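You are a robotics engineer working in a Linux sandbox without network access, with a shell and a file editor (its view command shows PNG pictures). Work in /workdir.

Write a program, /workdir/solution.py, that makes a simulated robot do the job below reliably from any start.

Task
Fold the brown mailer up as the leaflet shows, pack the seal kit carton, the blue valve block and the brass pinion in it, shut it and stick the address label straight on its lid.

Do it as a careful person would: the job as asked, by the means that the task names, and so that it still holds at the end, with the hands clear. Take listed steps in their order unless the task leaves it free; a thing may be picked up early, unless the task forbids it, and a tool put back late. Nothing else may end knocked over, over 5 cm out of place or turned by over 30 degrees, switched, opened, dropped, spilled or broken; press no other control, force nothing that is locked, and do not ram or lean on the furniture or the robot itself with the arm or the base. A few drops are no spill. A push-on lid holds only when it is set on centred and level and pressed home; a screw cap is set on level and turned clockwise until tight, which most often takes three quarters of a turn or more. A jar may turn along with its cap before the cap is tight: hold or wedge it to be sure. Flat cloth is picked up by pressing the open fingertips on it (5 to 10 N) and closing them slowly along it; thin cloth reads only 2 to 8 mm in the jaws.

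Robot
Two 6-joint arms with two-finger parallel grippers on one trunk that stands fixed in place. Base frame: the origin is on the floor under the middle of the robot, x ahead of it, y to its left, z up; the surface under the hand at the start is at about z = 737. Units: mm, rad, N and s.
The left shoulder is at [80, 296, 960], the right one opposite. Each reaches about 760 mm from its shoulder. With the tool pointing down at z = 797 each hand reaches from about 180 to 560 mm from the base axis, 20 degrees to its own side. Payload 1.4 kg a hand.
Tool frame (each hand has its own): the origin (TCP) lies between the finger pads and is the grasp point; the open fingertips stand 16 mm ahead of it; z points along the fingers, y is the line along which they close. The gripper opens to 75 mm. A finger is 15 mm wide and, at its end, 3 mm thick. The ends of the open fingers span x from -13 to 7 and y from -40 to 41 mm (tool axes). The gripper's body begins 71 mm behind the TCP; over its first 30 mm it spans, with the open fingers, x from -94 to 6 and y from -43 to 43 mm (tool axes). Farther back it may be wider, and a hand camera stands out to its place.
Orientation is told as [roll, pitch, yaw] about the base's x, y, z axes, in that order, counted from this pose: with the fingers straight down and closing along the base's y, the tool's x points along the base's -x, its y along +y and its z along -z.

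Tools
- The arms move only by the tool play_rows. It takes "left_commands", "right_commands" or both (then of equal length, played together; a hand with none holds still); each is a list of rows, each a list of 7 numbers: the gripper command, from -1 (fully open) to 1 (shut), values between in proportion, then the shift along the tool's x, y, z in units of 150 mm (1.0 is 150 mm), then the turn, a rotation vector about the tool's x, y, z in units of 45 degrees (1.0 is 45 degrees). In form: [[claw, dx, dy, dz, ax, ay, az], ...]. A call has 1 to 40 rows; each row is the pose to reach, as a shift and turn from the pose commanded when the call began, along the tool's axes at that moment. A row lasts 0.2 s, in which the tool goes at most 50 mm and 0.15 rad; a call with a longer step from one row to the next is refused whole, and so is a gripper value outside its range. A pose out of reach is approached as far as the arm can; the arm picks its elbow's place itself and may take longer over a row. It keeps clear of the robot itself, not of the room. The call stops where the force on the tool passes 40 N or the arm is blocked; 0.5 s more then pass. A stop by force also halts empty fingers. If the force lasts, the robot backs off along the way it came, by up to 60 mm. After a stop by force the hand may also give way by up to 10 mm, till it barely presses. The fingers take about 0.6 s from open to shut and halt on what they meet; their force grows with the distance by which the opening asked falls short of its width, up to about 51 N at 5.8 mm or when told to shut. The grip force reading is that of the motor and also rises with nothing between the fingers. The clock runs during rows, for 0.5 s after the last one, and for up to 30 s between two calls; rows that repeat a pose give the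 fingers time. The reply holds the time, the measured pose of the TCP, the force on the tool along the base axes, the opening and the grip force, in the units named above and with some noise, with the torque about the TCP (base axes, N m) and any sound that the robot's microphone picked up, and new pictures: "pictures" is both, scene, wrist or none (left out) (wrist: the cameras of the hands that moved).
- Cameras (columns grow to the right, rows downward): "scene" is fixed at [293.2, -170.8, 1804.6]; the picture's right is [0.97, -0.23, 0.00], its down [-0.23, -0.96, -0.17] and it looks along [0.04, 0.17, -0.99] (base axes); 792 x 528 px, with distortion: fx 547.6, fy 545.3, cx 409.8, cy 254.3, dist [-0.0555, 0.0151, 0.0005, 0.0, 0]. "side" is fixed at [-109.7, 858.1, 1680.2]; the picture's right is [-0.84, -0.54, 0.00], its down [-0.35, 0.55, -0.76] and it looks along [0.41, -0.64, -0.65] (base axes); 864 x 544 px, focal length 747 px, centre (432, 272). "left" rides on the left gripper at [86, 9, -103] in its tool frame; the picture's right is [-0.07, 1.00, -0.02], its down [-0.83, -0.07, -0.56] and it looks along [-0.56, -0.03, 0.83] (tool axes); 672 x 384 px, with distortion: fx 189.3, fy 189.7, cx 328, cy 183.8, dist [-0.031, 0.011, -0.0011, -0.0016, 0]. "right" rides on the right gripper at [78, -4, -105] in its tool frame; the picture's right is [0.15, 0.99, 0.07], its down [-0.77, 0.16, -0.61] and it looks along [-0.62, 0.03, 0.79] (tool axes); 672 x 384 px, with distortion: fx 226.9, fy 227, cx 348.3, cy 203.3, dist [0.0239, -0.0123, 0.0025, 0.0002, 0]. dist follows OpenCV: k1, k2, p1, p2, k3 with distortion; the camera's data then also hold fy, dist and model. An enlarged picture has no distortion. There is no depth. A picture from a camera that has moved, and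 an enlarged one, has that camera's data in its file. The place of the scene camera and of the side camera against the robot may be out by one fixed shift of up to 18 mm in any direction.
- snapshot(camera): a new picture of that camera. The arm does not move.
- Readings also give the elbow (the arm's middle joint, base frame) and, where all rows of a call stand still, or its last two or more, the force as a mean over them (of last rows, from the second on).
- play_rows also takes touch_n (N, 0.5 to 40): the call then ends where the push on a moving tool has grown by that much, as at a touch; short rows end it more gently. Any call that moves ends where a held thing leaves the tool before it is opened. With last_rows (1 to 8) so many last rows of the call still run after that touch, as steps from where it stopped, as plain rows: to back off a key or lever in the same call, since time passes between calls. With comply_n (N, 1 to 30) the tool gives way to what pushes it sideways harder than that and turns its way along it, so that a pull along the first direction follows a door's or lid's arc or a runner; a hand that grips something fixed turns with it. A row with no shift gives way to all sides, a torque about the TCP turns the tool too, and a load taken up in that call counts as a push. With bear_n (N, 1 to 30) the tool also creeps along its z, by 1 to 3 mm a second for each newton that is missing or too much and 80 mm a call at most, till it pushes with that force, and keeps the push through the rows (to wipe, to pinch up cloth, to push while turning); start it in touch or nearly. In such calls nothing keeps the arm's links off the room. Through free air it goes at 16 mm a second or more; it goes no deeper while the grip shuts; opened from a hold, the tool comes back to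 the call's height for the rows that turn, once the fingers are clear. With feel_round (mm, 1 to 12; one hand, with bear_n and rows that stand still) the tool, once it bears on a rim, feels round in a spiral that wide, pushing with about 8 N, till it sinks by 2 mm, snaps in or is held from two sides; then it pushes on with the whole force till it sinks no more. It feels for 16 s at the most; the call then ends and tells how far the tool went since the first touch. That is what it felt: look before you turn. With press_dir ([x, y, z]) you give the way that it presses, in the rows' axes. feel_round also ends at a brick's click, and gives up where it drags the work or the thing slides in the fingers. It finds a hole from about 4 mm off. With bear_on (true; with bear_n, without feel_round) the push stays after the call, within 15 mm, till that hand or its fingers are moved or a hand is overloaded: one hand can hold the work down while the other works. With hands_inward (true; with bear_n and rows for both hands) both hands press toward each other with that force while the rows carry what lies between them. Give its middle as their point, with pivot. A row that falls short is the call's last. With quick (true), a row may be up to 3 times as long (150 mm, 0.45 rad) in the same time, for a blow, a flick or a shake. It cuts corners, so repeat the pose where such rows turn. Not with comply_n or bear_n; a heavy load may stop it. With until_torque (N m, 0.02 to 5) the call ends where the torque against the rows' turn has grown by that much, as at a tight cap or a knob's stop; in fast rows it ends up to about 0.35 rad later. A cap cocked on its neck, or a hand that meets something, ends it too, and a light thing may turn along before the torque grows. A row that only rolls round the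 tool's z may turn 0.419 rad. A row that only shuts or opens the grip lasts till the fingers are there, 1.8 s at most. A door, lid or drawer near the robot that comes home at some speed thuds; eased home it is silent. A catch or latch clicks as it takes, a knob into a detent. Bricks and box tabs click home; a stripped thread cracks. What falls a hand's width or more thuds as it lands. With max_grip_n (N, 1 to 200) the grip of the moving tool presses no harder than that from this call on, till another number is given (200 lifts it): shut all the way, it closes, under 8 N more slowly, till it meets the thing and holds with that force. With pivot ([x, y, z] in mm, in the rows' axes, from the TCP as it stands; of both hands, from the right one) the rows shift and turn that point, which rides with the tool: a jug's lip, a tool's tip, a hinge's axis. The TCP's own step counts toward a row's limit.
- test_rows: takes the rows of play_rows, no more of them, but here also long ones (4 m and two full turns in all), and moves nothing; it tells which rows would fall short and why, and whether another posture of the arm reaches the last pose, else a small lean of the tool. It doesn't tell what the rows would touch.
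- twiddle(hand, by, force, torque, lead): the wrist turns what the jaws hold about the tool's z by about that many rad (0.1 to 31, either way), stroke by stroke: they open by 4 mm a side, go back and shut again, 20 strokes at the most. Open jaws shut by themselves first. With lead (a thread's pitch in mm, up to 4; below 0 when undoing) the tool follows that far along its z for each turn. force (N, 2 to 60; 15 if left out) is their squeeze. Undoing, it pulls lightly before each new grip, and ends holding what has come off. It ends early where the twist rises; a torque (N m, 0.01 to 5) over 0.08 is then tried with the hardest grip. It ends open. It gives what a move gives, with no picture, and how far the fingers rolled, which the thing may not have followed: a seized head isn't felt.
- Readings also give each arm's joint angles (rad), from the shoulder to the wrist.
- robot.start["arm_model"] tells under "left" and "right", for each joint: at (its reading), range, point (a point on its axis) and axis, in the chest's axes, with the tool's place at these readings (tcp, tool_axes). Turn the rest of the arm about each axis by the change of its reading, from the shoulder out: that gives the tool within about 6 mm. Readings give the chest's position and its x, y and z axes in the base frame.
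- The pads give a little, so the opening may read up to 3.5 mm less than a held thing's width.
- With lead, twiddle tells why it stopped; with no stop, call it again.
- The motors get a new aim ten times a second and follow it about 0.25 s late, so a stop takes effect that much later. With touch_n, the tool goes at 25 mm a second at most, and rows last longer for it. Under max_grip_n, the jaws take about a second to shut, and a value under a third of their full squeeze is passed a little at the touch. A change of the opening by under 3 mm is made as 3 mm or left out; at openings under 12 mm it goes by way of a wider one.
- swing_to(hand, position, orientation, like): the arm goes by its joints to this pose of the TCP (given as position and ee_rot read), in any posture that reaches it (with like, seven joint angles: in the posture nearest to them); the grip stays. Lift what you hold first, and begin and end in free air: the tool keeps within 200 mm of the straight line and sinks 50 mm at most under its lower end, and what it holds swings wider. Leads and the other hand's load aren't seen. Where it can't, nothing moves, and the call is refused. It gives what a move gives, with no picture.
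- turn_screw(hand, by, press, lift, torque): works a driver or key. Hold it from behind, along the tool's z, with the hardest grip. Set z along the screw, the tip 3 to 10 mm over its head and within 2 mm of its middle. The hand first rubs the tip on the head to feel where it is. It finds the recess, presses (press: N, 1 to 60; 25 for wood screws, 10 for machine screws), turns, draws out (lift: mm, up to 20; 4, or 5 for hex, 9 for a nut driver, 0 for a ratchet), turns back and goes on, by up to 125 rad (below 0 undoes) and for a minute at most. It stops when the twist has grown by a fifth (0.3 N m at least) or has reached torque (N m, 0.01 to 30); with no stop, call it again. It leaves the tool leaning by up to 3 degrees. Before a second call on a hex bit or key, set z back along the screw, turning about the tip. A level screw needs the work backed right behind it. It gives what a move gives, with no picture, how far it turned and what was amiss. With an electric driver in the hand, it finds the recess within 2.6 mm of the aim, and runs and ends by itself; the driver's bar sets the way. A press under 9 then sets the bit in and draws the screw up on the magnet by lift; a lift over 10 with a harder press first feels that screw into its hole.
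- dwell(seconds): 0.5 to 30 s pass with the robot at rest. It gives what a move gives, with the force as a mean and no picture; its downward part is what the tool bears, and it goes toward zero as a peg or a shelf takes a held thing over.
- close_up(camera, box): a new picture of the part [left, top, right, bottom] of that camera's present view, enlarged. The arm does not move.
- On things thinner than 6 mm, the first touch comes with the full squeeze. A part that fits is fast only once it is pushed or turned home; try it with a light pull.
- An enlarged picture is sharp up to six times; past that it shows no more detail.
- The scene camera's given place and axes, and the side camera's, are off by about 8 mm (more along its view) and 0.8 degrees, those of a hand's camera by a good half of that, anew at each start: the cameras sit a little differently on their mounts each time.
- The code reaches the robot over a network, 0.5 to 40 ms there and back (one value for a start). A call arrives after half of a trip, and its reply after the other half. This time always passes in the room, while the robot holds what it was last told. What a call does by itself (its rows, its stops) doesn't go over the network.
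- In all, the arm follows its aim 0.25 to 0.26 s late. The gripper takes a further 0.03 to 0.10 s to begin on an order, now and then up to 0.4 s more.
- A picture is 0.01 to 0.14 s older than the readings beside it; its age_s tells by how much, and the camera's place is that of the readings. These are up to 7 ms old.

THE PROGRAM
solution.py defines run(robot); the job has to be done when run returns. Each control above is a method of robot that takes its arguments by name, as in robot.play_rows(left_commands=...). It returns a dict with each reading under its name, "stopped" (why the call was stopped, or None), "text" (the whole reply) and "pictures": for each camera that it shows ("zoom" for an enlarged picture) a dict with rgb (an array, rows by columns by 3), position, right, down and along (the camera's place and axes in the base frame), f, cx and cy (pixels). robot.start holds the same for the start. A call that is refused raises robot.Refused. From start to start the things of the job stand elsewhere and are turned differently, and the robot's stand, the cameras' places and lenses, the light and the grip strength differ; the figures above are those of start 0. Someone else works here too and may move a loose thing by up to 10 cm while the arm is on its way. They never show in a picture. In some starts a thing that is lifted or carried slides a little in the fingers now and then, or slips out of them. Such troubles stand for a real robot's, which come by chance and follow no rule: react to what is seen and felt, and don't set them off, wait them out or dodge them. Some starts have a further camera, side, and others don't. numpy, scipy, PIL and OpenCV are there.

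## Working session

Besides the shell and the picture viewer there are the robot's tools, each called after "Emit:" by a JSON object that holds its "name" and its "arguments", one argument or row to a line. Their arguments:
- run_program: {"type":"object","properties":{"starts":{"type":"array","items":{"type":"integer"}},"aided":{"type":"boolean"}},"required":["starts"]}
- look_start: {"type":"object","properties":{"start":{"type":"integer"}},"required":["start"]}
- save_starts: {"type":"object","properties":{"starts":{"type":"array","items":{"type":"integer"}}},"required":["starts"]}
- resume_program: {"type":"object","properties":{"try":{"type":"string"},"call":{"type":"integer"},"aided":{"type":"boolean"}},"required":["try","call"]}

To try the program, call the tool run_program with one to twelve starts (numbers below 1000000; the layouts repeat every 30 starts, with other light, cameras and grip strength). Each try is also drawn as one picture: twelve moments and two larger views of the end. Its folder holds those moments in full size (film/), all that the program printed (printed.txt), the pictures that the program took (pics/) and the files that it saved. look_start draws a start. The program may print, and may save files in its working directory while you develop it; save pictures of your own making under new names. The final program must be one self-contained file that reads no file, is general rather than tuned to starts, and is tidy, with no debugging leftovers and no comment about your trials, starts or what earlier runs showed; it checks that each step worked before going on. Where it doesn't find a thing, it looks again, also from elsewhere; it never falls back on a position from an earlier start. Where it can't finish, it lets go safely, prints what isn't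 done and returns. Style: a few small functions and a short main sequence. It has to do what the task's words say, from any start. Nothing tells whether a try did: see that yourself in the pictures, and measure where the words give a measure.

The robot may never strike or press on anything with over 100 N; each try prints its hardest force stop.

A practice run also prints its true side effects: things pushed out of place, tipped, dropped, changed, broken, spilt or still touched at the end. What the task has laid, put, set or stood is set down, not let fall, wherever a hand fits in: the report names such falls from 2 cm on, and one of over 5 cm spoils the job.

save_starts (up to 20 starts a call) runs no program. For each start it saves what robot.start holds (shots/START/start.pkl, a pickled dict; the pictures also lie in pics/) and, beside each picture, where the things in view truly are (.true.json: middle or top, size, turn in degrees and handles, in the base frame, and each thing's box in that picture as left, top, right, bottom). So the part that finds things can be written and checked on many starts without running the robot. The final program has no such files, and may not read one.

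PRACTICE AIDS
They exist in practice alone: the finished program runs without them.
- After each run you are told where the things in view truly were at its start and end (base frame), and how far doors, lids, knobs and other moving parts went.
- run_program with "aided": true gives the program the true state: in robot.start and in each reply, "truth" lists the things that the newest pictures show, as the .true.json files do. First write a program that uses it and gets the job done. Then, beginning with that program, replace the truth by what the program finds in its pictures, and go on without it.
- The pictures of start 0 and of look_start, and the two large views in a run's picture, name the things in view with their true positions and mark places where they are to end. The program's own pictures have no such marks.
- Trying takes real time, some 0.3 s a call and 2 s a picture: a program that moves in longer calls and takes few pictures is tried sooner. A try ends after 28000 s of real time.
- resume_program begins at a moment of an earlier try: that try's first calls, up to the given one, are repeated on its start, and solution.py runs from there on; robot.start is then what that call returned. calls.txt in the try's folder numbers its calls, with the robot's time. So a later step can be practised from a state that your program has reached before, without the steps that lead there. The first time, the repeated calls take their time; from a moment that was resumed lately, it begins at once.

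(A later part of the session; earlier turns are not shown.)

View /workdir/runs/111_start255/film.png

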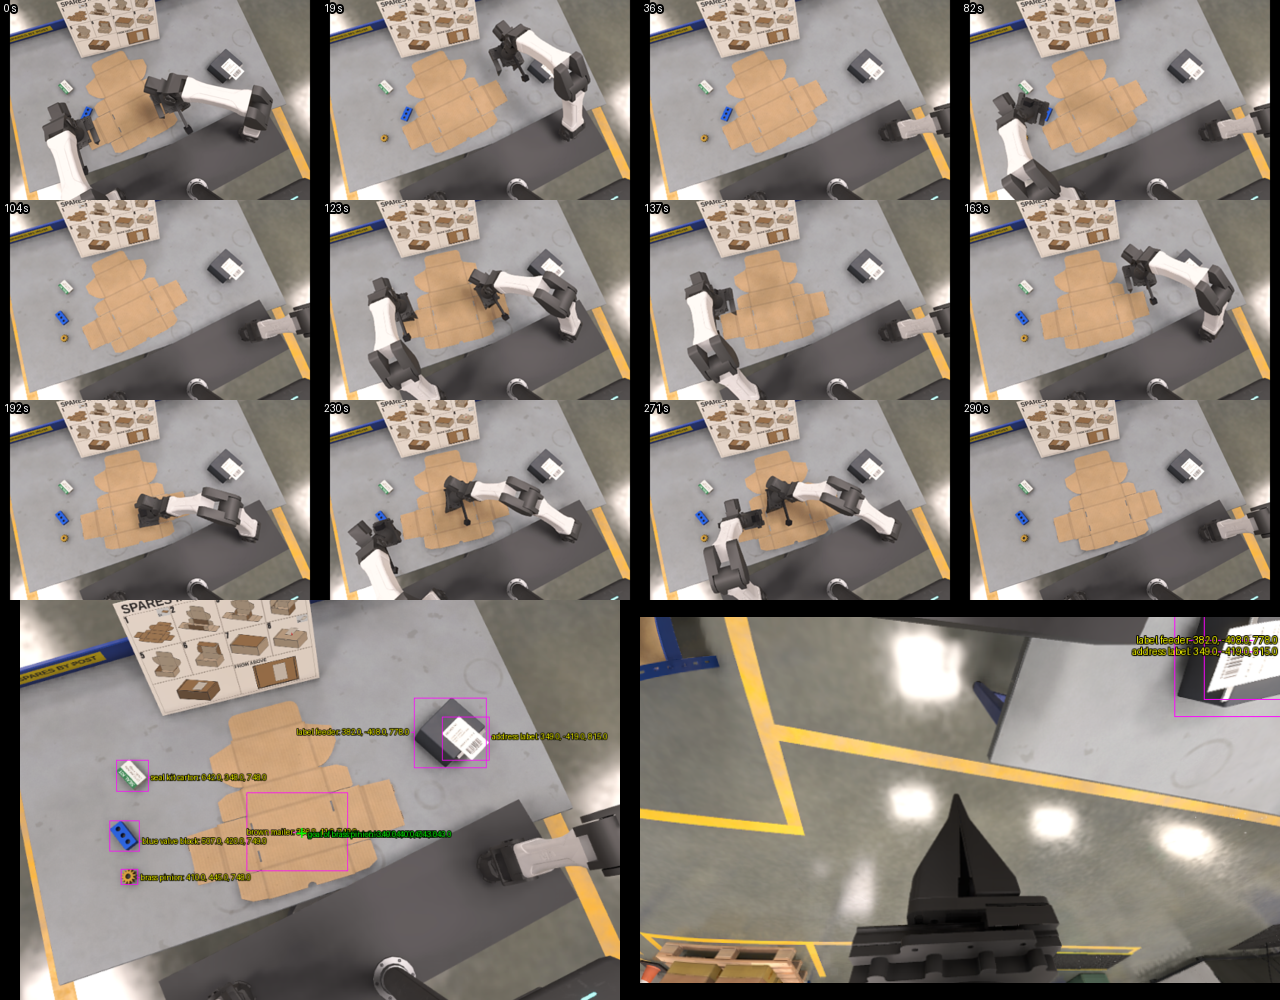

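```bash
cd /workdir && ./mk exp/badear.py stop=rollR && tail -c 300 solution.py
```

```text
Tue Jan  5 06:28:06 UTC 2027
bench, other, 30)
    bench.box.folded(85, side + " front ear")
    bench.check_folds(ground(vec(-105, 105 * hand.sign, 0), 70, 120, 5), 150)



_good = fold_front_ear; ONCE = [1]
def fold_front_ear(bench, side):
    (bad_ear if ONCE and ONCE.pop() else _good)(bench, side)

RESUME=None
STOP='rollR'
```

Emit:
{"name": "run_program", "arguments": {
  "starts": [284,285,255,262],
  "aided": true
}}

```text
start 284: the program ran to its end; ended at 562 s after 345 calls; force stops 2, the hardest at 40 N; side effects: none; picture: runs/112_start284/film.png
truly, at the start (base frame, mm): brown mailer middle [363.0, 14.0, 742.0], turned -71.0 degrees; seal kit carton middle [321.0, 329.0, 749.0], turned -116.0 degrees; brown mailer inside top [367.0, 15.0, 744.0], turned -71.0 degrees; blue valve block middle [248.0, 364.0, 749.0], turned -90.0 degrees; brass pinion middle [452.0, 252.0, 749.0], turned -105.0 degrees; address label middle [494.0, -359.0, 816.0], turned -52.0 degrees; brown mailer left inner wall middle [291.0, 226.0, 742.0], turned to 0.0 degrees (shut 90.0, open 0.0); brown mailer left wall top middle [304.0, 189.0, 742.0], turned to 0.0 degrees (shut 90.0, open 0.0); brown mailer left outer wall middle [317.0, 151.0, 742.0], turned to 0.0 degrees (shut 90.0, open 0.0); brown mailer left back ear middle [416.0, 174.0, 742.0], turned to 0.0 degrees (shut 90.0, open 0.0); brown mailer left front ear middle [224.0, 109.0, 742.0], turned to -0.0 degrees (shut 90.0, open 0.0); brown mailer left lid wing middle [518.0, 197.0, 742.0], turned to 0.0 degrees (shut 90.0, open 0.0); label feeder middle [522.0, -337.0, 778.0], turned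 -52.0 degrees; brown mailer back wall middle [461.0, 47.0, 742.0], turned to -0.0 degrees (shut 90.0, open 0.0); brown mailer front wall middle [266.0, -19.0, 742.0], turned to 0.0 degrees (shut 90.0, open 0.0); brown mailer right inner wall middle [435.0, -199.0, 742.0], turned to 0.0 degrees (shut 90.0, open 0.0)
truly, at the end (base frame, mm): brown mailer middle [398.0, 37.0, 742.0], turned -103.0 degrees; seal kit carton middle [419.0, 401.0, 749.0], turned -163.0 degrees; brown mailer inside top [402.0, 36.0, 744.0], turned -103.0 degrees; blue valve block middle [505.0, 393.0, 749.0], turned -168.0 degrees; brass pinion middle [351.0, 463.0, 749.0], turned -75.0 degrees; address label middle [494.0, -359.0, 816.0], turned -52.0 degrees; brown mailer right lid wing middle [434.0, -99.0, 881.0], turned to 0.5 degrees (shut 90.0, open 0.0); brown mailer left lid wing middle [490.0, 144.0, 881.0], turned to -1.0 degrees (shut 90.0, open 0.0); brown mailer left wall top middle [421.0, 140.0, 816.0], turned to 81.2 degrees (shut 90.0, open 0.0); brown mailer right inner wall middle [348.0, -182.0, 743.0], turned to 0.0 degrees (shut 90.0, open 0.0); brown mailer right front ear middle [338.0, -58.0, 779.0], turned to 88.4 degrees (shut 90.0, open 0.0); brown mailer right wall top middle [357.0, -143.0, 743.0], turned to 0.2 degrees (shut 90.0, open 0.0); brown mailer left front ear middle [384.0, 148.0, 779.0], turned to 89.6 degrees (shut 90.0, open 0.0); brown mailer left outer wall middle [422.0, 143.0, 779.0], turned to 89.7 degrees (shut 90.0, open 0.0); brown mailer left inner wall middle [420.0, 136.0, 781.0], turned to 98.1 degrees (shut 90.0, open 0.0); brown mailer right outer wall middle [366.0, -104.0, 743.0], turned to 0.2 degrees (shut 90.0, open 0.0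)
truly, parts that move: brown mailer left inner wall turns from 90 (shut) to 0 (open) degrees: 0 at the start, -0.9 to 104.3 on the way, 98.1 at the end; brown mailer left wall top turns from 90 (shut) to 0 (open) degrees: 0 at the start, -1.4 to 99.1 on the way, 81.2 at the end; brown mailer left outer wall turns from 90 (shut) to 0 (open) degrees: 0 at the start, -5.9 to 89.9 on the way, 89.7 at the end; brown mailer left back ear turns from 90 (shut) to 0 (open) degrees: 0 at the start, 0 to 155 on the way, 89.6 at the end; brown mailer left front ear turns from 90 (shut) to 0 (open) degrees: -0 at the start, -54.6 to 158.1 on the way, 89.6 at the end; brown mailer left lid wing turns from 90 (shut) to 0 (open) degrees: 0 at the start, -1 to 0 on the way, -1 at the end; brown mailer back wall turns from 90 (shut) to 0 (open) degrees: -0 at the start, -0 to 90.3 on the way, 90.3 at the end; brown mailer front wall turns from 90 (shut) to 0 (open) degrees: 0 at the start, 0 to 154 on the way, 87.7 at the end
  return np.nanmean(a, axis, out=out, keepdims=keepdims)

start 285: the program ran to its end; ended at 485 s after 293 calls; force stops 0; side effects: none; picture: runs/112_start285/film.png
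truly, at the start (base frame, mm): brown mailer middle [370.0, 93.0, 742.0], turned -89.0 degrees; seal kit carton middle [642.0, 348.0, 748.0], turned 19.0 degrees; brown mailer inside top [374.0, 93.0, 743.0], turned -89.0 degrees; blue valve block middle [472.0, 306.0, 749.0], turned 133.0 degrees; brass pinion middle [411.0, 444.0, 748.0], turned -44.0 degrees; address label middle [349.0, -419.0, 815.0], turned -71.0 degrees; brown mailer right front ear middle [272.0, -45.0, 742.0], turned to -0.0 degrees (shut 90.0, open 0.0); brown mailer left front ear middle [265.0, 225.0, 742.0], turned to -0.0 degrees (shut 90.0, open 0.0); brown mailer left wall top middle [365.0, 277.0, 742.0], turned to 0.0 degrees (shut 90.0, open 0.0); brown mailer left inner wall middle [364.0, 317.0, 742.0], turned to 0.0 degrees (shut 90.0, open 0.0); brown mailer left outer wall middle [366.0, 237.0, 742.0], turned to 0.0 degrees (shut 90.0, open 0.0); brown mailer right outer wall middle [374.0, -52.0, 742.0], turned to -0.0 degrees (shut 90.0, open 0.0); brown mailer right wall top middle [375.0, -92.0, 742.0], turned to 0.0 degrees (shut 90.0, open 0.0); brown mailer right inner wall middle [376.0, -132.0, 742.0], turned to 0.0 degrees (shut 90.0, open 0.0); brown mailer front wall middle [267.0, 90.0, 742.0], turned to 0.0 degrees (shut 90.0, open 0.0); brown mailer left back ear middle [468.0, 230.0, 742.0], turned to 0.0 degrees (shut 90.0, open 0.0)
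truly, at the end (base frame, mm): brown mailer middle [420.0, 53.0, 742.0], turned -98.0 degrees; seal kit carton middle [642.0, 348.0, 748.0], turned 19.0 degrees; brown mailer inside top [424.0, 52.0, 743.0], turned -98.0 degrees; blue valve block middle [477.0, 378.0, 749.0], turned -170.0 degrees; brass pinion middle [411.0, 444.0, 748.0], turned -44.0 degrees; address label middle [349.0, -419.0, 815.0], turned -71.0 degrees; brown mailer right lid wing middle [468.0, -80.0, 880.0], turned to 0.1 degrees (shut 90.0, open 0.0); brown mailer left wall top middle [434.0, 157.0, 815.0], turned to 86.2 degrees (shut 90.0, open 0.0); brown mailer right inner wall middle [389.0, -169.0, 743.0], turned to -0.2 degrees (shut 90.0, open 0.0); brown mailer left lid wing middle [503.0, 167.0, 880.0], turned to -0.6 degrees (shut 90.0, open 0.0); brown mailer right wall top middle [394.0, -130.0, 742.0], turned to 0.2 degrees (shut 90.0, open 0.0); brown mailer left front ear middle [397.0, 162.0, 778.0], turned to 89.6 degrees (shut 90.0, open 0.0); brown mailer right front ear middle [368.0, -47.0, 778.0], turned to 87.7 degrees (shut 90.0, open 0.0); brown mailer left outer wall middle [435.0, 160.0, 778.0], turned to 89.6 degrees (shut 90.0, open 0.0); brown mailer left inner wall middle [434.0, 153.0, 779.0], turned to 93.3 degrees (shut 90.0, open 0.0); brown mailer right outer wall middle [400.0, -91.0, 742.0], turned to 0.6 degrees (shut 90.0, open 0.0)
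truly, parts that move: brown mailer right front ear turns from 90 (shut) to 0 (open) degrees: -0 at the start, -44.2 to 157.7 on the way, 87.7 at the end; brown mailer left front ear turns from 90 (shut) to 0 (open) degrees: -0 at the start, -44.2 to 158.9 on the way, 89.6 at the end; brown mailer left wall top turns from 90 (shut) to 0 (open) degrees: 0 at the start, -1.3 to 90.8 on the way, 86.2 at the end; brown mailer left inner wall turns from 90 (shut) to 0 (open) degrees: 0 at the start, -0.9 to 111.3 on the way, 93.3 at the end; brown mailer left outer wall turns from 90 (shut) to 0 (open) degrees: 0 at the start, -6.1 to 90.2 on the way, 89.6 at the end; brown mailer right outer wall turns from 90 (shut) to 0 (open) degrees: -0 at the start, -1.8 to 4.9 on the way, 0.6 at the end; brown mailer right wall top turns from 90 (shut) to 0 (open) degrees: 0 at the start, 0 to 1.5 on the way, 0.2 at the end; brown mailer right inner wall turns from 90 (shut) to 0 (open) degrees: 0 at the start, -0.2 to 0 on the way, -0.2 at the end
  return np.nanmean(a, axis, out=out, keepdims=keepdims)

start 255: the program ran to its end; ended at 520 s after 315 calls; force stops 0; side effects: none; picture: runs/112_start255/film.png
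truly, at the start (base frame, mm): brown mailer middle [370.0, 93.0, 742.0], turned -89.0 degrees; seal kit carton middle [642.0, 348.0, 748.0], turned 19.0 degrees; brown mailer inside top [374.0, 93.0, 743.0], turned -89.0 degrees; blue valve block middle [472.0, 306.0, 749.0], turned 133.0 degrees; brass pinion middle [410.0, 445.0, 748.0], turned -44.0 degrees; address label middle [349.0, -419.0, 815.0], turned -71.0 degrees; brown mailer right front ear middle [272.0, -45.0, 742.0], turned to -0.0 degrees (shut 90.0, open 0.0); brown mailer left inner wall middle [364.0, 317.0, 742.0], turned to 0.0 degrees (shut 90.0, open 0.0); brown mailer left wall top middle [365.0, 277.0, 742.0], turned to 0.0 degrees (shut 90.0, open 0.0); brown mailer left front ear middle [265.0, 225.0, 742.0], turned to -0.0 degrees (shut 90.0, open 0.0); brown mailer right outer wall middle [374.0, -52.0, 742.0], turned to -0.0 degrees (shut 90.0, open 0.0); brown mailer left outer wall middle [366.0, 238.0, 742.0], turned to 0.0 degrees (shut 90.0, open 0.0); brown mailer right wall top middle [375.0, -92.0, 742.0], turned to 0.0 degrees (shut 90.0, open 0.0); brown mailer front wall middle [267.0, 90.0, 742.0], turned to 0.0 degrees (shut 90.0, open 0.0); brown mailer right inner wall middle [376.0, -131.0, 742.0], turned to 0.0 degrees (shut 90.0, open 0.0); brown mailer left back ear middle [468.0, 230.0, 742.0], turned to 0.0 degrees (shut 90.0, open 0.0)
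truly, at the end (base frame, mm): brown mailer middle [415.0, 74.0, 742.0], turned -96.0 degrees; seal kit carton middle [642.0, 348.0, 748.0], turned 19.0 degrees; brown mailer inside top [419.0, 74.0, 743.0], turned -96.0 degrees; blue valve block middle [505.0, 418.0, 749.0], turned -165.0 degrees; brass pinion middle [410.0, 445.0, 748.0], turned -44.0 degrees; address label middle [349.0, -419.0, 815.0], turned -71.0 degrees; brown mailer right lid wing middle [469.0, -57.0, 880.0], turned to 0.5 degrees (shut 90.0, open 0.0); brown mailer left lid wing middle [488.0, 190.0, 880.0], turned to 16.2 degrees (shut 90.0, open 0.0); brown mailer left wall top middle [426.0, 179.0, 815.0], turned to 81.8 degrees (shut 90.0, open 0.0); brown mailer right inner wall middle [390.0, -149.0, 742.0], turned to 0.0 degrees (shut 90.0, open 0.0); brown mailer left front ear middle [389.0, 183.0, 778.0], turned to 89.6 degrees (shut 90.0, open 0.0); brown mailer right wall top middle [395.0, -110.0, 742.0], turned to 0.1 degrees (shut 90.0, open 0.0); brown mailer right front ear middle [366.0, -28.0, 778.0], turned to 86.5 degrees (shut 90.0, open 0.0); brown mailer left outer wall middle [427.0, 182.0, 778.0], turned to 89.7 degrees (shut 90.0, open 0.0); brown mailer left inner wall middle [426.0, 175.0, 780.0], turned to 97.6 degrees (shut 90.0, open 0.0); brown mailer right outer wall middle [399.0, -70.0, 742.0], turned to -0.0 degrees (shut 90.0, open 0.0)
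truly, parts that move: brown mailer right front ear turns from 90 (shut) to 0 (open) degrees: -0 at the start, -38.5 to 158 on the way, 86.5 at the end; brown mailer left inner wall turns from 90 (shut) to 0 (open) degrees: 0 at the start, -0.7 to 111.7 on the way, 97.6 at the end; brown mailer left wall top turns from 90 (shut) to 0 (open) degrees: 0 at the start, -1.3 to 93.6 on the way, 81.8 at the end; brown mailer left front ear turns from 90 (shut) to 0 (open) degrees: -0 at the start, -38.6 to 159 on the way, 89.6 at the end; brown mailer right outer wall turns from 90 (shut) to 0 (open) degrees: -0 at the start, -0 to 6.1 on the way, -0 at the end; brown mailer left outer wall turns from 90 (shut) to 0 (open) degrees: 0 at the start, -5.8 to 90.3 on the way, 89.7 at the end; brown mailer right wall top turns from 90 (shut) to 0 (open) degrees: 0 at the start, 0 to 0.1 on the way, 0.1 at the end; brown mailer front wall turns from 90 (shut) to 0 (open) degrees: 0 at the start, 0 to 149.5 on the way, 88 at the end
  return np.nanmean(a, axis, out=out, keepdims=keepdims)

start 262: the program ran to its end; ended at 434 s after 269 calls; force stops 0; side effects: none; picture: runs/112_start262/film.png
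truly, at the start (base frame, mm): brown mailer middle [347.0, -32.0, 747.0], turned -74.0 degrees; seal kit carton middle [377.0, 300.0, 754.0], turned 3.0 degrees; brown mailer inside top [351.0, -31.0, 749.0], turned -74.0 degrees; blue valve block middle [545.0, 286.0, 753.0], turned 140.0 degrees; brass pinion middle [531.0, 369.0, 754.0], turned -157.0 degrees; address label middle [533.0, -412.0, 821.0], turned -88.0 degrees; brown mailer front wall middle [248.0, -60.0, 747.0], turned to 0.0 degrees (shut 90.0, open 0.0); brown mailer right outer wall middle [386.0, -172.0, 747.0], turned to -0.0 degrees (shut 90.0, open 0.0); brown mailer right front ear middle [285.0, -190.0, 747.0], turned to -0.0 degrees (shut 90.0, open 0.0); brown mailer back wall middle [447.0, -5.0, 747.0], turned to -0.0 degrees (shut 90.0, open 0.0); brown mailer right wall top middle [397.0, -210.0, 747.0], turned to 0.0 degrees (shut 90.0, open 0.0); brown mailer right back ear middle [481.0, -135.0, 747.0], turned to 0.0 degrees (shut 90.0, open 0.0); brown mailer left front ear middle [213.0, 71.0, 747.0], turned to -0.0 degrees (shut 90.0, open 0.0); brown mailer left outer wall middle [308.0, 107.0, 747.0], turned to 0.0 degrees (shut 90.0, open 0.0); brown mailer right inner wall middle [407.0, -248.0, 747.0], turned to 0.0 degrees (shut 90.0, open 0.0); brown mailer left back ear middle [409.0, 125.0, 747.0], turned to 0.0 degrees (shut 90.0, open 0.0)
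truly, at the end (base frame, mm): brown mailer middle [408.0, 16.0, 747.0], turned -101.0 degrees; seal kit carton middle [421.0, 404.0, 754.0], turned 15.0 degrees; brown mailer inside top [412.0, 16.0, 749.0], turned -101.0 degrees; blue valve block middle [545.0, 286.0, 753.0], turned 140.0 degrees; brass pinion middle [531.0, 369.0, 754.0], turned -157.0 degrees; address label middle [533.0, -412.0, 821.0], turned -88.0 degrees; brown mailer right lid wing middle [450.0, -119.0, 886.0], turned to 0.5 degrees (shut 90.0, open 0.0); brown mailer left wall top middle [428.0, 120.0, 821.0], turned to 84.0 degrees (shut 90.0, open 0.0); brown mailer left lid wing middle [498.0, 126.0, 886.0], turned to -0.7 degrees (shut 90.0, open 0.0); brown mailer right inner wall middle [365.0, -204.0, 747.0], turned to -0.0 degrees (shut 90.0, open 0.0); brown mailer right wall top middle [373.0, -165.0, 747.0], turned to 0.0 degrees (shut 90.0, open 0.0); brown mailer right front ear middle [351.0, -81.0, 783.0], turned to 86.5 degrees (shut 90.0, open 0.0); brown mailer left front ear middle [391.0, 127.0, 783.0], turned to 89.6 degrees (shut 90.0, open 0.0); brown mailer left outer wall middle [429.0, 123.0, 784.0], turned to 89.6 degrees (shut 90.0, open 0.0); brown mailer left inner wall middle [428.0, 116.0, 785.0], turned to 95.4 degrees (shut 90.0, open 0.0); brown mailer right outer wall middle [381.0, -126.0, 747.0], turned to 0.1 degrees (shut 90.0, open 0.0)
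truly, parts that move: brown mailer front wall turns from 90 (shut) to 0 (open) degrees: 0 at the start, 0 to 150.6 on the way, 87.9 at the end; brown mailer right outer wall turns from 90 (shut) to 0 (open) degrees: -0 at the start, -0 to 4.5 on the way, 0.1 at the end; brown mailer right front ear turns from 90 (shut) to 0 (open) degrees: -0 at the start, -43 to 157.8 on the way, 86.5 at the end; brown mailer back wall turns from 90 (shut) to 0 (open) degrees: -0 at the start, -0 to 89.7 on the way, 89.7 at the end; brown mailer right wall top turns from 90 (shut) to 0 (open) degrees: 0 at the start, 0 to 0.1 on the way, 0 at the end; brown mailer right back ear turns from 90 (shut) to 0 (open) degrees: 0 at the start, 0 to 156.4 on the way, 86.6 at the end; brown mailer left front ear turns from 90 (shut) to 0 (open) degrees: -0 at the start, -43 to 157.5 on the way, 89.6 at the end; brown mailer left outer wall turns from 90 (shut) to 0 (open) degrees: 0 at the start, -5.1 to 90 on the way, 89.6 at the end
  return np.nanmean(a, axis, out=out, keepdims=keepdims)
```

```bash
cd /workdir; for s in 284 285; do echo "#### $s"; ./lg 112_start$s earL bearR | cut -c1-220; done
```

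```text
#### 284
#### 112_start284
== earL call 246
 loc k17 0.72 [373. 57. -13.] err [-0.8 0.6 -0.5] F=88
[wall] 392 r=(-65,-61,47 e -2,1,-1 w2 F0.1,-0.3,-16.1 N15)
[swept] 396 l=(-94,145,46 e 1,0,-0 w0 F0.2,-0.3,-0.3 N3) LFE=-22
[20] 398 l=(-76,143,46 e 7,-2,-0 w24 F0.7,-0.6,-1.0 N4) LFE=16
[50] 398 l=(-69,136,46 e 8,-4,-0 w41 F0.7,-1.1,-1.3 N5) LFE=46
[75] 399 l=(-62,122,46 e 6,-5,-0 w50 F0.4,-1.0,-1.2 N2) LFE=74
[95] 400 l=(-61,110,47 e 6,-5,-1 w53 F0.6,-1.0,-1.9 N3) LFE=94
[120] 401 l=(-57,95,46 e 2,-6,-0 w45 F0.3,-1.5,-1.3 N6) LFE=120
[145] 402 l=(-53,81,47 e -3,-6,-1 w28 F-0.2,-1.2,-1.2 N2) LFE=140
[160] 403 l=(-57,75,45 e -3,-4,1 w18 F-0.4,-0.7,0.5 N3) LFE=158
 loc k18 0.82 [375. 56. -13.] err [-0.2 0.8 0. ] F=88 LFE=85
 stray 0
 loc k19 0.79 [375. 56. -13.] err [-0.3 0.8 0. ] F=89 LFE=85
 stray 200
== earR call 262
 loc k20 0.81 [375. 56. -13.] err [-0.3 0.8 0. ] F=88 LFE=85
[wall] 422 l=(-67,62,45 e -0,-2,1 w2 F-0.4,-1.0,-14.7 N14) box=370,44,743,-14,0
[swept] 427 r=(-95,-144,45 e 2,-1,1 w0 F-0.1,0.1,0.3 N4) RFE=-24
[20] 428 r=(-74,-146,44 e 5,4,2 w24 F0.5,0.5,-0.2 N5) RFE=20
[50] 429 r=(-68,-139,44 e 7,7,2 w42 F0.7,1.0,-1.4 N6) RFE=48
[75] 430 r=(-62,-125,44 e 6,8,2 w50 F0.9,0.7,-1.1 N7) RFE=76
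[95] 431 r=(-60,-112,44 e 6,7,2 w53 F0.8,0.9,-0.9 N5) RFE=98
[120] 432 r=(-58,-99,43 e 4,11,3 w44 F0.3,1.2,-0.9 N2) RFE=120
[145] 433 r=(-56,-84,44 e -0,8,2 w28 F-0.5,0.9,-0.3 N3) RFE=144
[160] 434 r=(-59,-78,44 e -1,8,2 w18 F-0.2,1.0,-0.6 N3) RFE=158
 loc k21 0.87 [376. 56. -13.] err [-0.2 0.3 0.2] F=88 LFE=85 RFE=85
 stray 0
 loc k22 0.89 [376. 56. -13.] err [-0.1 0.3 0.2] F=89 LFE=85 RFE=85
 stray 0
== bearR call 278
#### 285
#### 112_start285
== earL call 181
 loc k12 0.91 [361. 21. 24.] err [-0.1 -0.1 -0.2] F=83
 route (357,28,19) (354,34,14) (350,41,10) (347,47,5) (343,54,-0) (340,60,-5)
[wall] 291 l=(-117,621,219 e 0,1,0 w0 F0.2,0,0.1 N2) r=(-66,-60,47 e -1,0,-1 w2 F-0.2,-0.1,-0.1 N2) FW=89
[shift] 294 r=(-66,-60,46 e -4,1,-1 w2 F-0.6,0.7,-0.8 N2) box=349,56,742,-5,0
 loc k13 0.89 [344. 59. -5.] err [0.1 0.3 -0.5] F=85
[wall] 305 r=(-67,-60,47 e 0,-0,-1 w2 F0.7,0.3,-16.1 N17) box=351,56,742,-5,0
[swept] 310 l=(-93,144,45 e -0,1,1 w0 F-0.2,0.3,1.3 N3)
[20] 311 l=(-76,142,45 e 7,-1,1 w24 F0.6,-0.3,-0.4 N6) LFE=16
[50] 312 l=(-70,136,46 e 10,-4,0 w41 F1.2,-0.9,-2.0 N8) LFE=46
[75] 313 l=(-64,124,46 e 8,-7,0 w49 F1.0,-1.6,-2.7 N5) LFE=72
[95] 315 l=(-62,111,46 e 7,-6,0 w52 F0.9,-1.6,-2.2 N5) LFE=98
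[120] 316 l=(-58,96,45 e 4,-7,1 w44 F0.3,-1.7,-1.1 N2) LFE=125
[145] 316 l=(-56,81,45 e -1,-5,1 w28 F-0.6,-1.1,0.1 N3) LFE=148
[160] 317 l=(-56,74,45 e -4,-3,1 w18 F-0.7,-0.6,0.5 N3) LFE=159
 loc k14 0.91 [347. 59. -5.] err [-0.1 -0.3 0.1] F=86 LFE=85
 stray 0
 loc k15 0.91 [346. 59. -5.] err [-0.2 -0.3 0.1] F=85 LFE=85
 stray 100
== earR call 205
 loc k16 0.93 [346. 59. -5.] err [-0.3 -0.3 0.1] F=86 LFE=85
[wall] 336 l=(-67,61,47 e -0,-1,-1 w2 F0.8,-0.9,-16.0 N16) box=353,56,742,-6,0
[swept] 340 r=(-94,-144,46 e 1,-1,0 w0 F-0.3,0.1,0.1 N6)
[20] 342 r=(-76,-146,46 e 7,4,-0 w24 F0.9,1.2,-2.5 N4) RFE=18
[50] 343 r=(-68,-137,46 e 7,5,-0 w42 F0.9,1.1,-2.5 N7) RFE=49
[75] 344 r=(-62,-123,46 e 6,5,0 w50 F0.8,0.9,-1.7 N6) RFE=78
[95] 345 r=(-60,-111,45 e 5,6,1 w53 F0.8,0.8,-1.5 N4) RFE=97
[120] 346 r=(-58,-98,44 e 3,10,2 w44 F0.2,1.1,-0.8 N3) RFE=118
[145] 347 r=(-57,-84,44 e -0,8,2 w29 F-0.2,0.9,-0.2 N4) RFE=142
[160] 348 r=(-59,-79,44 e -1,9,2 w18 F-0.4,1.0,-0.5 N3) RFE=158
 loc k17 0.91 [349. 59. -5.] err [0.1 -0.2 -0.5] F=85 LFE=85 RFE=85
 stray 0
 loc k18 0.87 [349. 59. -5.] err [0. -0.2 -0.5] F=85 LFE=85 RFE=85
 stray 0
== bearR call 221
```

```bash
cd /workdir && for s in 284 285 255 262; do echo "#### $s"; grep -nE "^==|stray|RETRY|STOP|NOTE|EXC|stopp" runs/112_start$s/log.txt | cut -c1-160 | tr '\n' ';'; echo; done
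```

```text
#### 284
1:== survey call 0;10:== setup call 38;13:== layout call 38;24:NOTE 4 4 stopped in row 4 (left hand): the force on the tool passed its limit at 40 N (the readings are from after the stop); the commanded pose is now the m;25:RETRY Failed('stopped in row 4 (left hand): the force on the tool passed its limit at 40 N (the readings are from after the stop); the c lay_out:1686 clear_p;49:== front call 191;59:  stray 0;61:== bend call 208;65:NOTE 8 8 stopped in row 8 (left hand): the force on the tool passed its limit at 40 N (the readings are from after the stop); the commanded pose is now the m;66:RETRY Failed('stopped in row 8 (left hand): the force on the tool passed its limit at 40 N (the readings are from after the stop); the c carry_out:1701 bend_;85:  stray 850;87:== earL call 246;99:  stray 0;101:  stray 200;103:== earR call 262;115:  stray 0;117:  stray 0;119:== bearR call 278;130:  stray 0;132:== bearL call 295;143:  stray 0;145:== rollL call 312;168:  stray 0;170:== rollR call 345;
#### 285
1:== survey call 0;10:== setup call 38;13:== layout call 38;26:== front call 125;40:  stray 0;42:== bend call 158;59:  stray 700;61:== earL call 181;77:  stray 0;79:  stray 100;81:== earR call 205;93:  stray 0;95:  stray 0;97:== bearR call 221;108:  stray 0;110:== bearL call 238;121:  stray 0;123:== rollL call 255;140:NOTE 2 2 stopped in row 2 (left hand): the held thing left the tool; the commanded pose is now the measured one;149:  stray 0;151:== rollR call 293;
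#### 255
1:== survey call 0;10:== setup call 38;13:== layout call 38;26:== front call 129;36:  stray 0;38:== bend call 146;55:  stray 450;57:== earL call 169;73:  stray 0;75:  stray 100;77:== earR call 193;89:  stray 0;91:  stray 0;93:== bearR call 209;104:  stray 0;106:== bearL call 226;117:  stray 0;119:== rollL call 243;137:NOTE 2 2 stopped in row 2 (left hand): the held thing left the tool; the commanded pose is now the measured one;167:  stray 225;169:== rollR call 315;
#### 262
1:== survey call 0;10:== setup call 38;13:== layout call 38;26:== front call 129;36:  stray 0;38:== bend call 146;55:  stray 250;57:== earL call 169;69:  stray 0;71:  stray 150;73:== earR call 185;85:  stray 0;87:  stray 0;89:== bearR call 201;100:  stray 0;102:== bearL call 218;113:  stray 0;115:== rollL call 235;132:NOTE 2 2 stopped in row 2 (left hand): the held thing left the tool; the commanded pose is now the measured one;139:  stray 0;141:== rollR call 269;
```

```bash
cd /workdir && sed -n 10,86p runs/112_start284/log.txt | cut -c1-330
```

```text
== setup call 38
plan (370,60,-15) 11b 9d 11 12 11 11 11b (410,60,-10) 10 (430,20,0) 39 39 41 9 (450,0,10) 6 22
[setup done] 26 
== layout call 38
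  block 0.82 n-1 [258. 389.] 92 err [ -7.6 -10.2] 2
[grip] 85 l=(11,374,2 e -1,0,-1 w0 F0.1,-0.3,-1.2 N1) r=(-531,-411,218 e -1,0,-0 w75 F-0.3,0.2,-0.1 N3) block=66,422,8,-108,0
[down] 85 
  block 0.78 n1 [288. 443.] 94 err [-1.8 -1.3] 3
  carton 0.56 n-1 [322. 336.] -116 err [-1.8 -2.5] -0
[grip] 105 l=(62,310,4 e -1,-0,-3 w44 F1.3,0.3,-4.5 N5)
aside carton [420.  410.  741.8] 93.0
[down] 109 l=(178,347,4 e -1,1,-4 w44 F2.4,-0.6,-4.8 N5) carton=179,348,10,-182,0
  carton 0.74 n1 [420. 410.] -162 err [-1.5 -0.9] 1
  block 0.78 n-1 [287. 447.] 90 err [-2.8  2.7] -1
NOTE 4 4 stopped in row 4 (left hand): the force on the tool passed its limit at 40 N (the readings are from after the stop); the commanded pose is now the mea
RETRY Failed('stopped in row 4 (left hand): the force on the tool passed its limit at 40 N (the readings are from after the stop); the c lay_out:1686 clear_parts:1412 set_aside:1395 pick:1327
[exc] 126 l=(65,423,5 e 0,0,0 w60 F0.0,0.0,0.0 N1) r=(-531,-411,218 e 0,0,0 w75 F0.0,0.0,0.0 N1)

  block 0.78 n-1 [287. 448.] 92 err [-2.8  3.2] 1
[grip] 140 l=(66,424,5 e -2,-0,-4 w33 F1.3,1.1,-5.9 N7) block=68,422,8,-109,0
aside block [510.  400.  741.8] 86.0
[down] 145 l=(260,310,4 e -0,-2,-4 w33 F1.4,-0.6,-2.8 N5) block=258,312,8,-187,1
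  block 0.74 n1 [506. 404.] 12 err [-1.5  0.7] -0
  pinion 0.38 n-1 [452. 262.] 30 err [-2.2  0.4] -45
[grip] 165 l=(162,199,3 e -2,-1,-2 w36 F0.3,-0.4,-1.6 N2) pinion=164,200,8,-126,0
aside pinion [350.  470.  741.8] 87.0
[down] 168 l=(131,427,5 e 0,-0,-5 w36 F4.1,-0.1,-8.4 N9) pinion=135,428,8,-94,1
  pinion 0.62 n1 [350. 472.] 16 err [-2.2 -0.6] -89
  loc k7 0.96 [367.  24.  19.] err [-0.  -0.1 -0. ]
  route (367,29,14) (368,34,9) (368,39,5) (369,44,-0) (369,50,-5) (370,55,-10) (370,60,-15)
[drag] 190 l=(121,138,0 e 0,-0,3 w0 F2.4,-1.0,-6.3 N10) r=(-67,-72,-1 e -2,4,4 w0 F-2.3,2.2,-6.3 N7) box=364,41,742,-3,0
[drag] 192 l=(125,137,0 e -7,1,3 w0 F2.1,-1.3,-6.6 N6) r=(-71,-67,-1 e 3,2,4 w0 F-2.1,2.0,-5.8 N6) box=363,43,742,-5,0
  loc k8 0.95 [367.  53.  -4.] err [-0.1  0.3  0.6]
  route (368,55,-8) (369,58,-11) (370,60,-15)
[drag] 215 l=(39,145,0 e 7,-2,3 w0 F3.3,-0.5,-6.7 N12) r=(-21,-132,-1 e 2,2,4 w0 F-2.8,0.5,-6.0 N6) box=365,47,742,-11,0
[drag] 216 l=(49,143,0 e 2,-4,3 w0 F3.0,-0.9,-7.0 N5) r=(-23,-131,-1 e 9,5,4 w0 F-2.4,0.6,-5.9 N8) box=367,47,742,-13,0
  loc k9 0.96 [370.  57. -12.] err [-0.2  0.7  0.5]
  cal 4392 15 [372.8  58.3 741.2 -12.3] [ 5.8 11.3 -0.3  0.7] [-12.7   8.5  -4.2  -0.1   0.1  -0.1] [ 0.1  0.3 -0.2 -0.   3.4  2.8] [ 0.4  0.2 -0.4 -3.3  1.4  6. ]
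[layout done] 283 l=(-468,392,219 e 1,-1,-0 w75 F-0.1,0.0,1.6 N1) r=(-237,-666,222 e 0,1,-3 w75 F0.2,0.1,0.9 N4)
== front call 191
  loc k11 0.94 [373.  58. -12.] err [ 0.1 -0.   0. ]
[hold] 292 r=(-25,-59,3 e 0,4,-0 w60 F0.0,-0.1,-19.7 N19)
[edge] 299 l=(-95,128,4 e 0,4,-1 w70 F0.0,-6.4,-3.7 N10) r=(-25,-56,4 e 0,1,-1 w60 F0.2,3.8,-19.2 N19)
[lift] 300 l=(-95,113,43 e -0,-4,4 w70 F-0.1,-6.8,-0.6 N9) LFE=40
[rel] 301 l=(-99,168,49 e -1,-3,1 w70 F0.0,-0.7,0.7 N2) r=(-25,-59,3 e 0,4,-0 w60 F0.1,0.1,-19.8 N21) LFE=15
[pinch] 306 l=(-111,136,26 e 0,0,-2 w2 F0.2,-0.9,-1.3 N2) LFE=36
[up] 309 l=(-91,133,47 e -1,0,-1 w2 F-0.8,0.1,-0.1 N5) FW=29 LFE=42
[flat] 318 l=(-112,156,3 e -0,0,0 w0 F0.1,-0.2,-3.8 N4) FW=0 LFE=0
  loc k12 0.85 [373.  59. -12.] err [ 0.1  0.4 -0.2] F=9
  stray 0
[front done] 325 l=(-43,229,158 e 2,1,2 w0 F-0.1,0.1,0.8 N1) r=(-39,-229,160 e 0,-2,0 w60 F-0.2,-0.4,0.5 N4) FW=6 LFE=8
== bend call 208
  loc k13 0.83 [373.  59. -12.] err [ 0.2  0.3 -0.2] F=7
[hold] 331 r=(24,39,-2 e 1,4,5 w0 F-0.6,-0.9,-17.5 N20)
[anchor] 331 r=(24,39,-2 e -4,0,0 w0 F-0.5,0.1,-17.5 N18)
NOTE 8 8 stopped in row 8 (left hand): the force on the tool passed its limit at 40 N (the readings are from after the stop); the commanded pose is now the mea
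RETRY Failed('stopped in row 8 (left hand): the force on the tool passed its limit at 40 N (the readings are from after the stop); the c carry_out:1701 bend_front:1130 bend_over:1108 lift_edge:1062
[exc] 336 l=(-117,80,4 e 0,0,0 w50 F0.0,0.0,0.0 N1) r=(26,46,4 e 0,0,0 w0 F0.0,0.0,0.0 N3)

  loc k14 0.92 [372.  57. -12.] err [-0.6 -0.6  0. ] F=7
[hold] 354 l=(-466,393,218 e -1,-0,1 w64 F-0.1,-0.1,0.7 N2) r=(26,39,-2 e -1,4,5 w0 F-0.7,-0.5,-17.8 N17)
[anchor] 355 r=(25,38,-2 e -2,0,1 w0 F-0.6,-0.4,-17.0 N17)
[edge] 362 l=(-111,80,4 e 0,0,-1 w50 F6.7,0.1,-3.5 N11) r=(21,38,-3 e 1,1,2 w0 F-4.9,-0.9,-16.7 N18)
[lift] 363 l=(-82,80,56 e 6,-0,7 w50 F4.4,0.4,1.0 N8) FW=54
[80] 364 l=(-61,81,62 e -5,7,-6 w20 F4.3,0.3,-1.9 N5) FW=85
[95] 366 l=(-43,82,61 e -9,6,-5 w20 F5.2,1.0,-0.7 N10) r=(22,39,-2 e 0,-1,0 w0 F-4.1,-0.9,-14.9 N15) FW=103
[110] 367 l=(-33,83,59 e -5,5,-5 w20 F5.8,0.4,-3.6 N8) r=(23,40,-0 e -1,-2,-1 w0 F-4.1,-1.0,-13.2 N15) FW=113 LOW=-2
[125] 368 l=(-18,83,50 e -8,5,-3 w20 F3.5,1.2,-2.2 N7) box=368,45,742,-13,0 FW=130 LFE=0 LOW=0
[140] 370 l=(-13,84,45 e -3,4,-7 w20 F4.0,-0.8,-7.6 N10) FW=137 LFE=-3 RFE=-4
[152] 371 l=(-10,84,40 e -0,4,-11 w20 F4.0,-2.3,-11.0 N11) FW=143 LFE=-17 RFE=-16
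[156] 372 l=(-7,85,36 e -1,3,-11 w20 F5.7,-2.7,-15.2 N18) FW=147 LFE=-26 RFE=-26
[158] 373 l=(-4,85,31 e -3,3,-8 w20 F6.4,-1.9,-17.1 N19) FW=153 LFE=-46 RFE=-46
[over] 376 r=(25,40,-0 e -2,-2,-1 w0 F-0.8,-1.3,-10.9 N11) LFE=-55 RFE=-55
  loc k15 0.71 [373.  57. -13.] err [-0.7  0.6 -0.5] F=88
  loc k16 0.73 [373.  57. -13.] err [-0.8  0.7 -0.5] F=88
  stray 850
[bend done] 385 l=(-43,228,160 e 1,1,-0 w20 F0.0,0.2,-0.2 N2) r=(-36,-229,160 e -2,-2,-0 w0 F-0.5,-0.5,0.9 N4) FW=89 LFE=-28 RFE=-28
```

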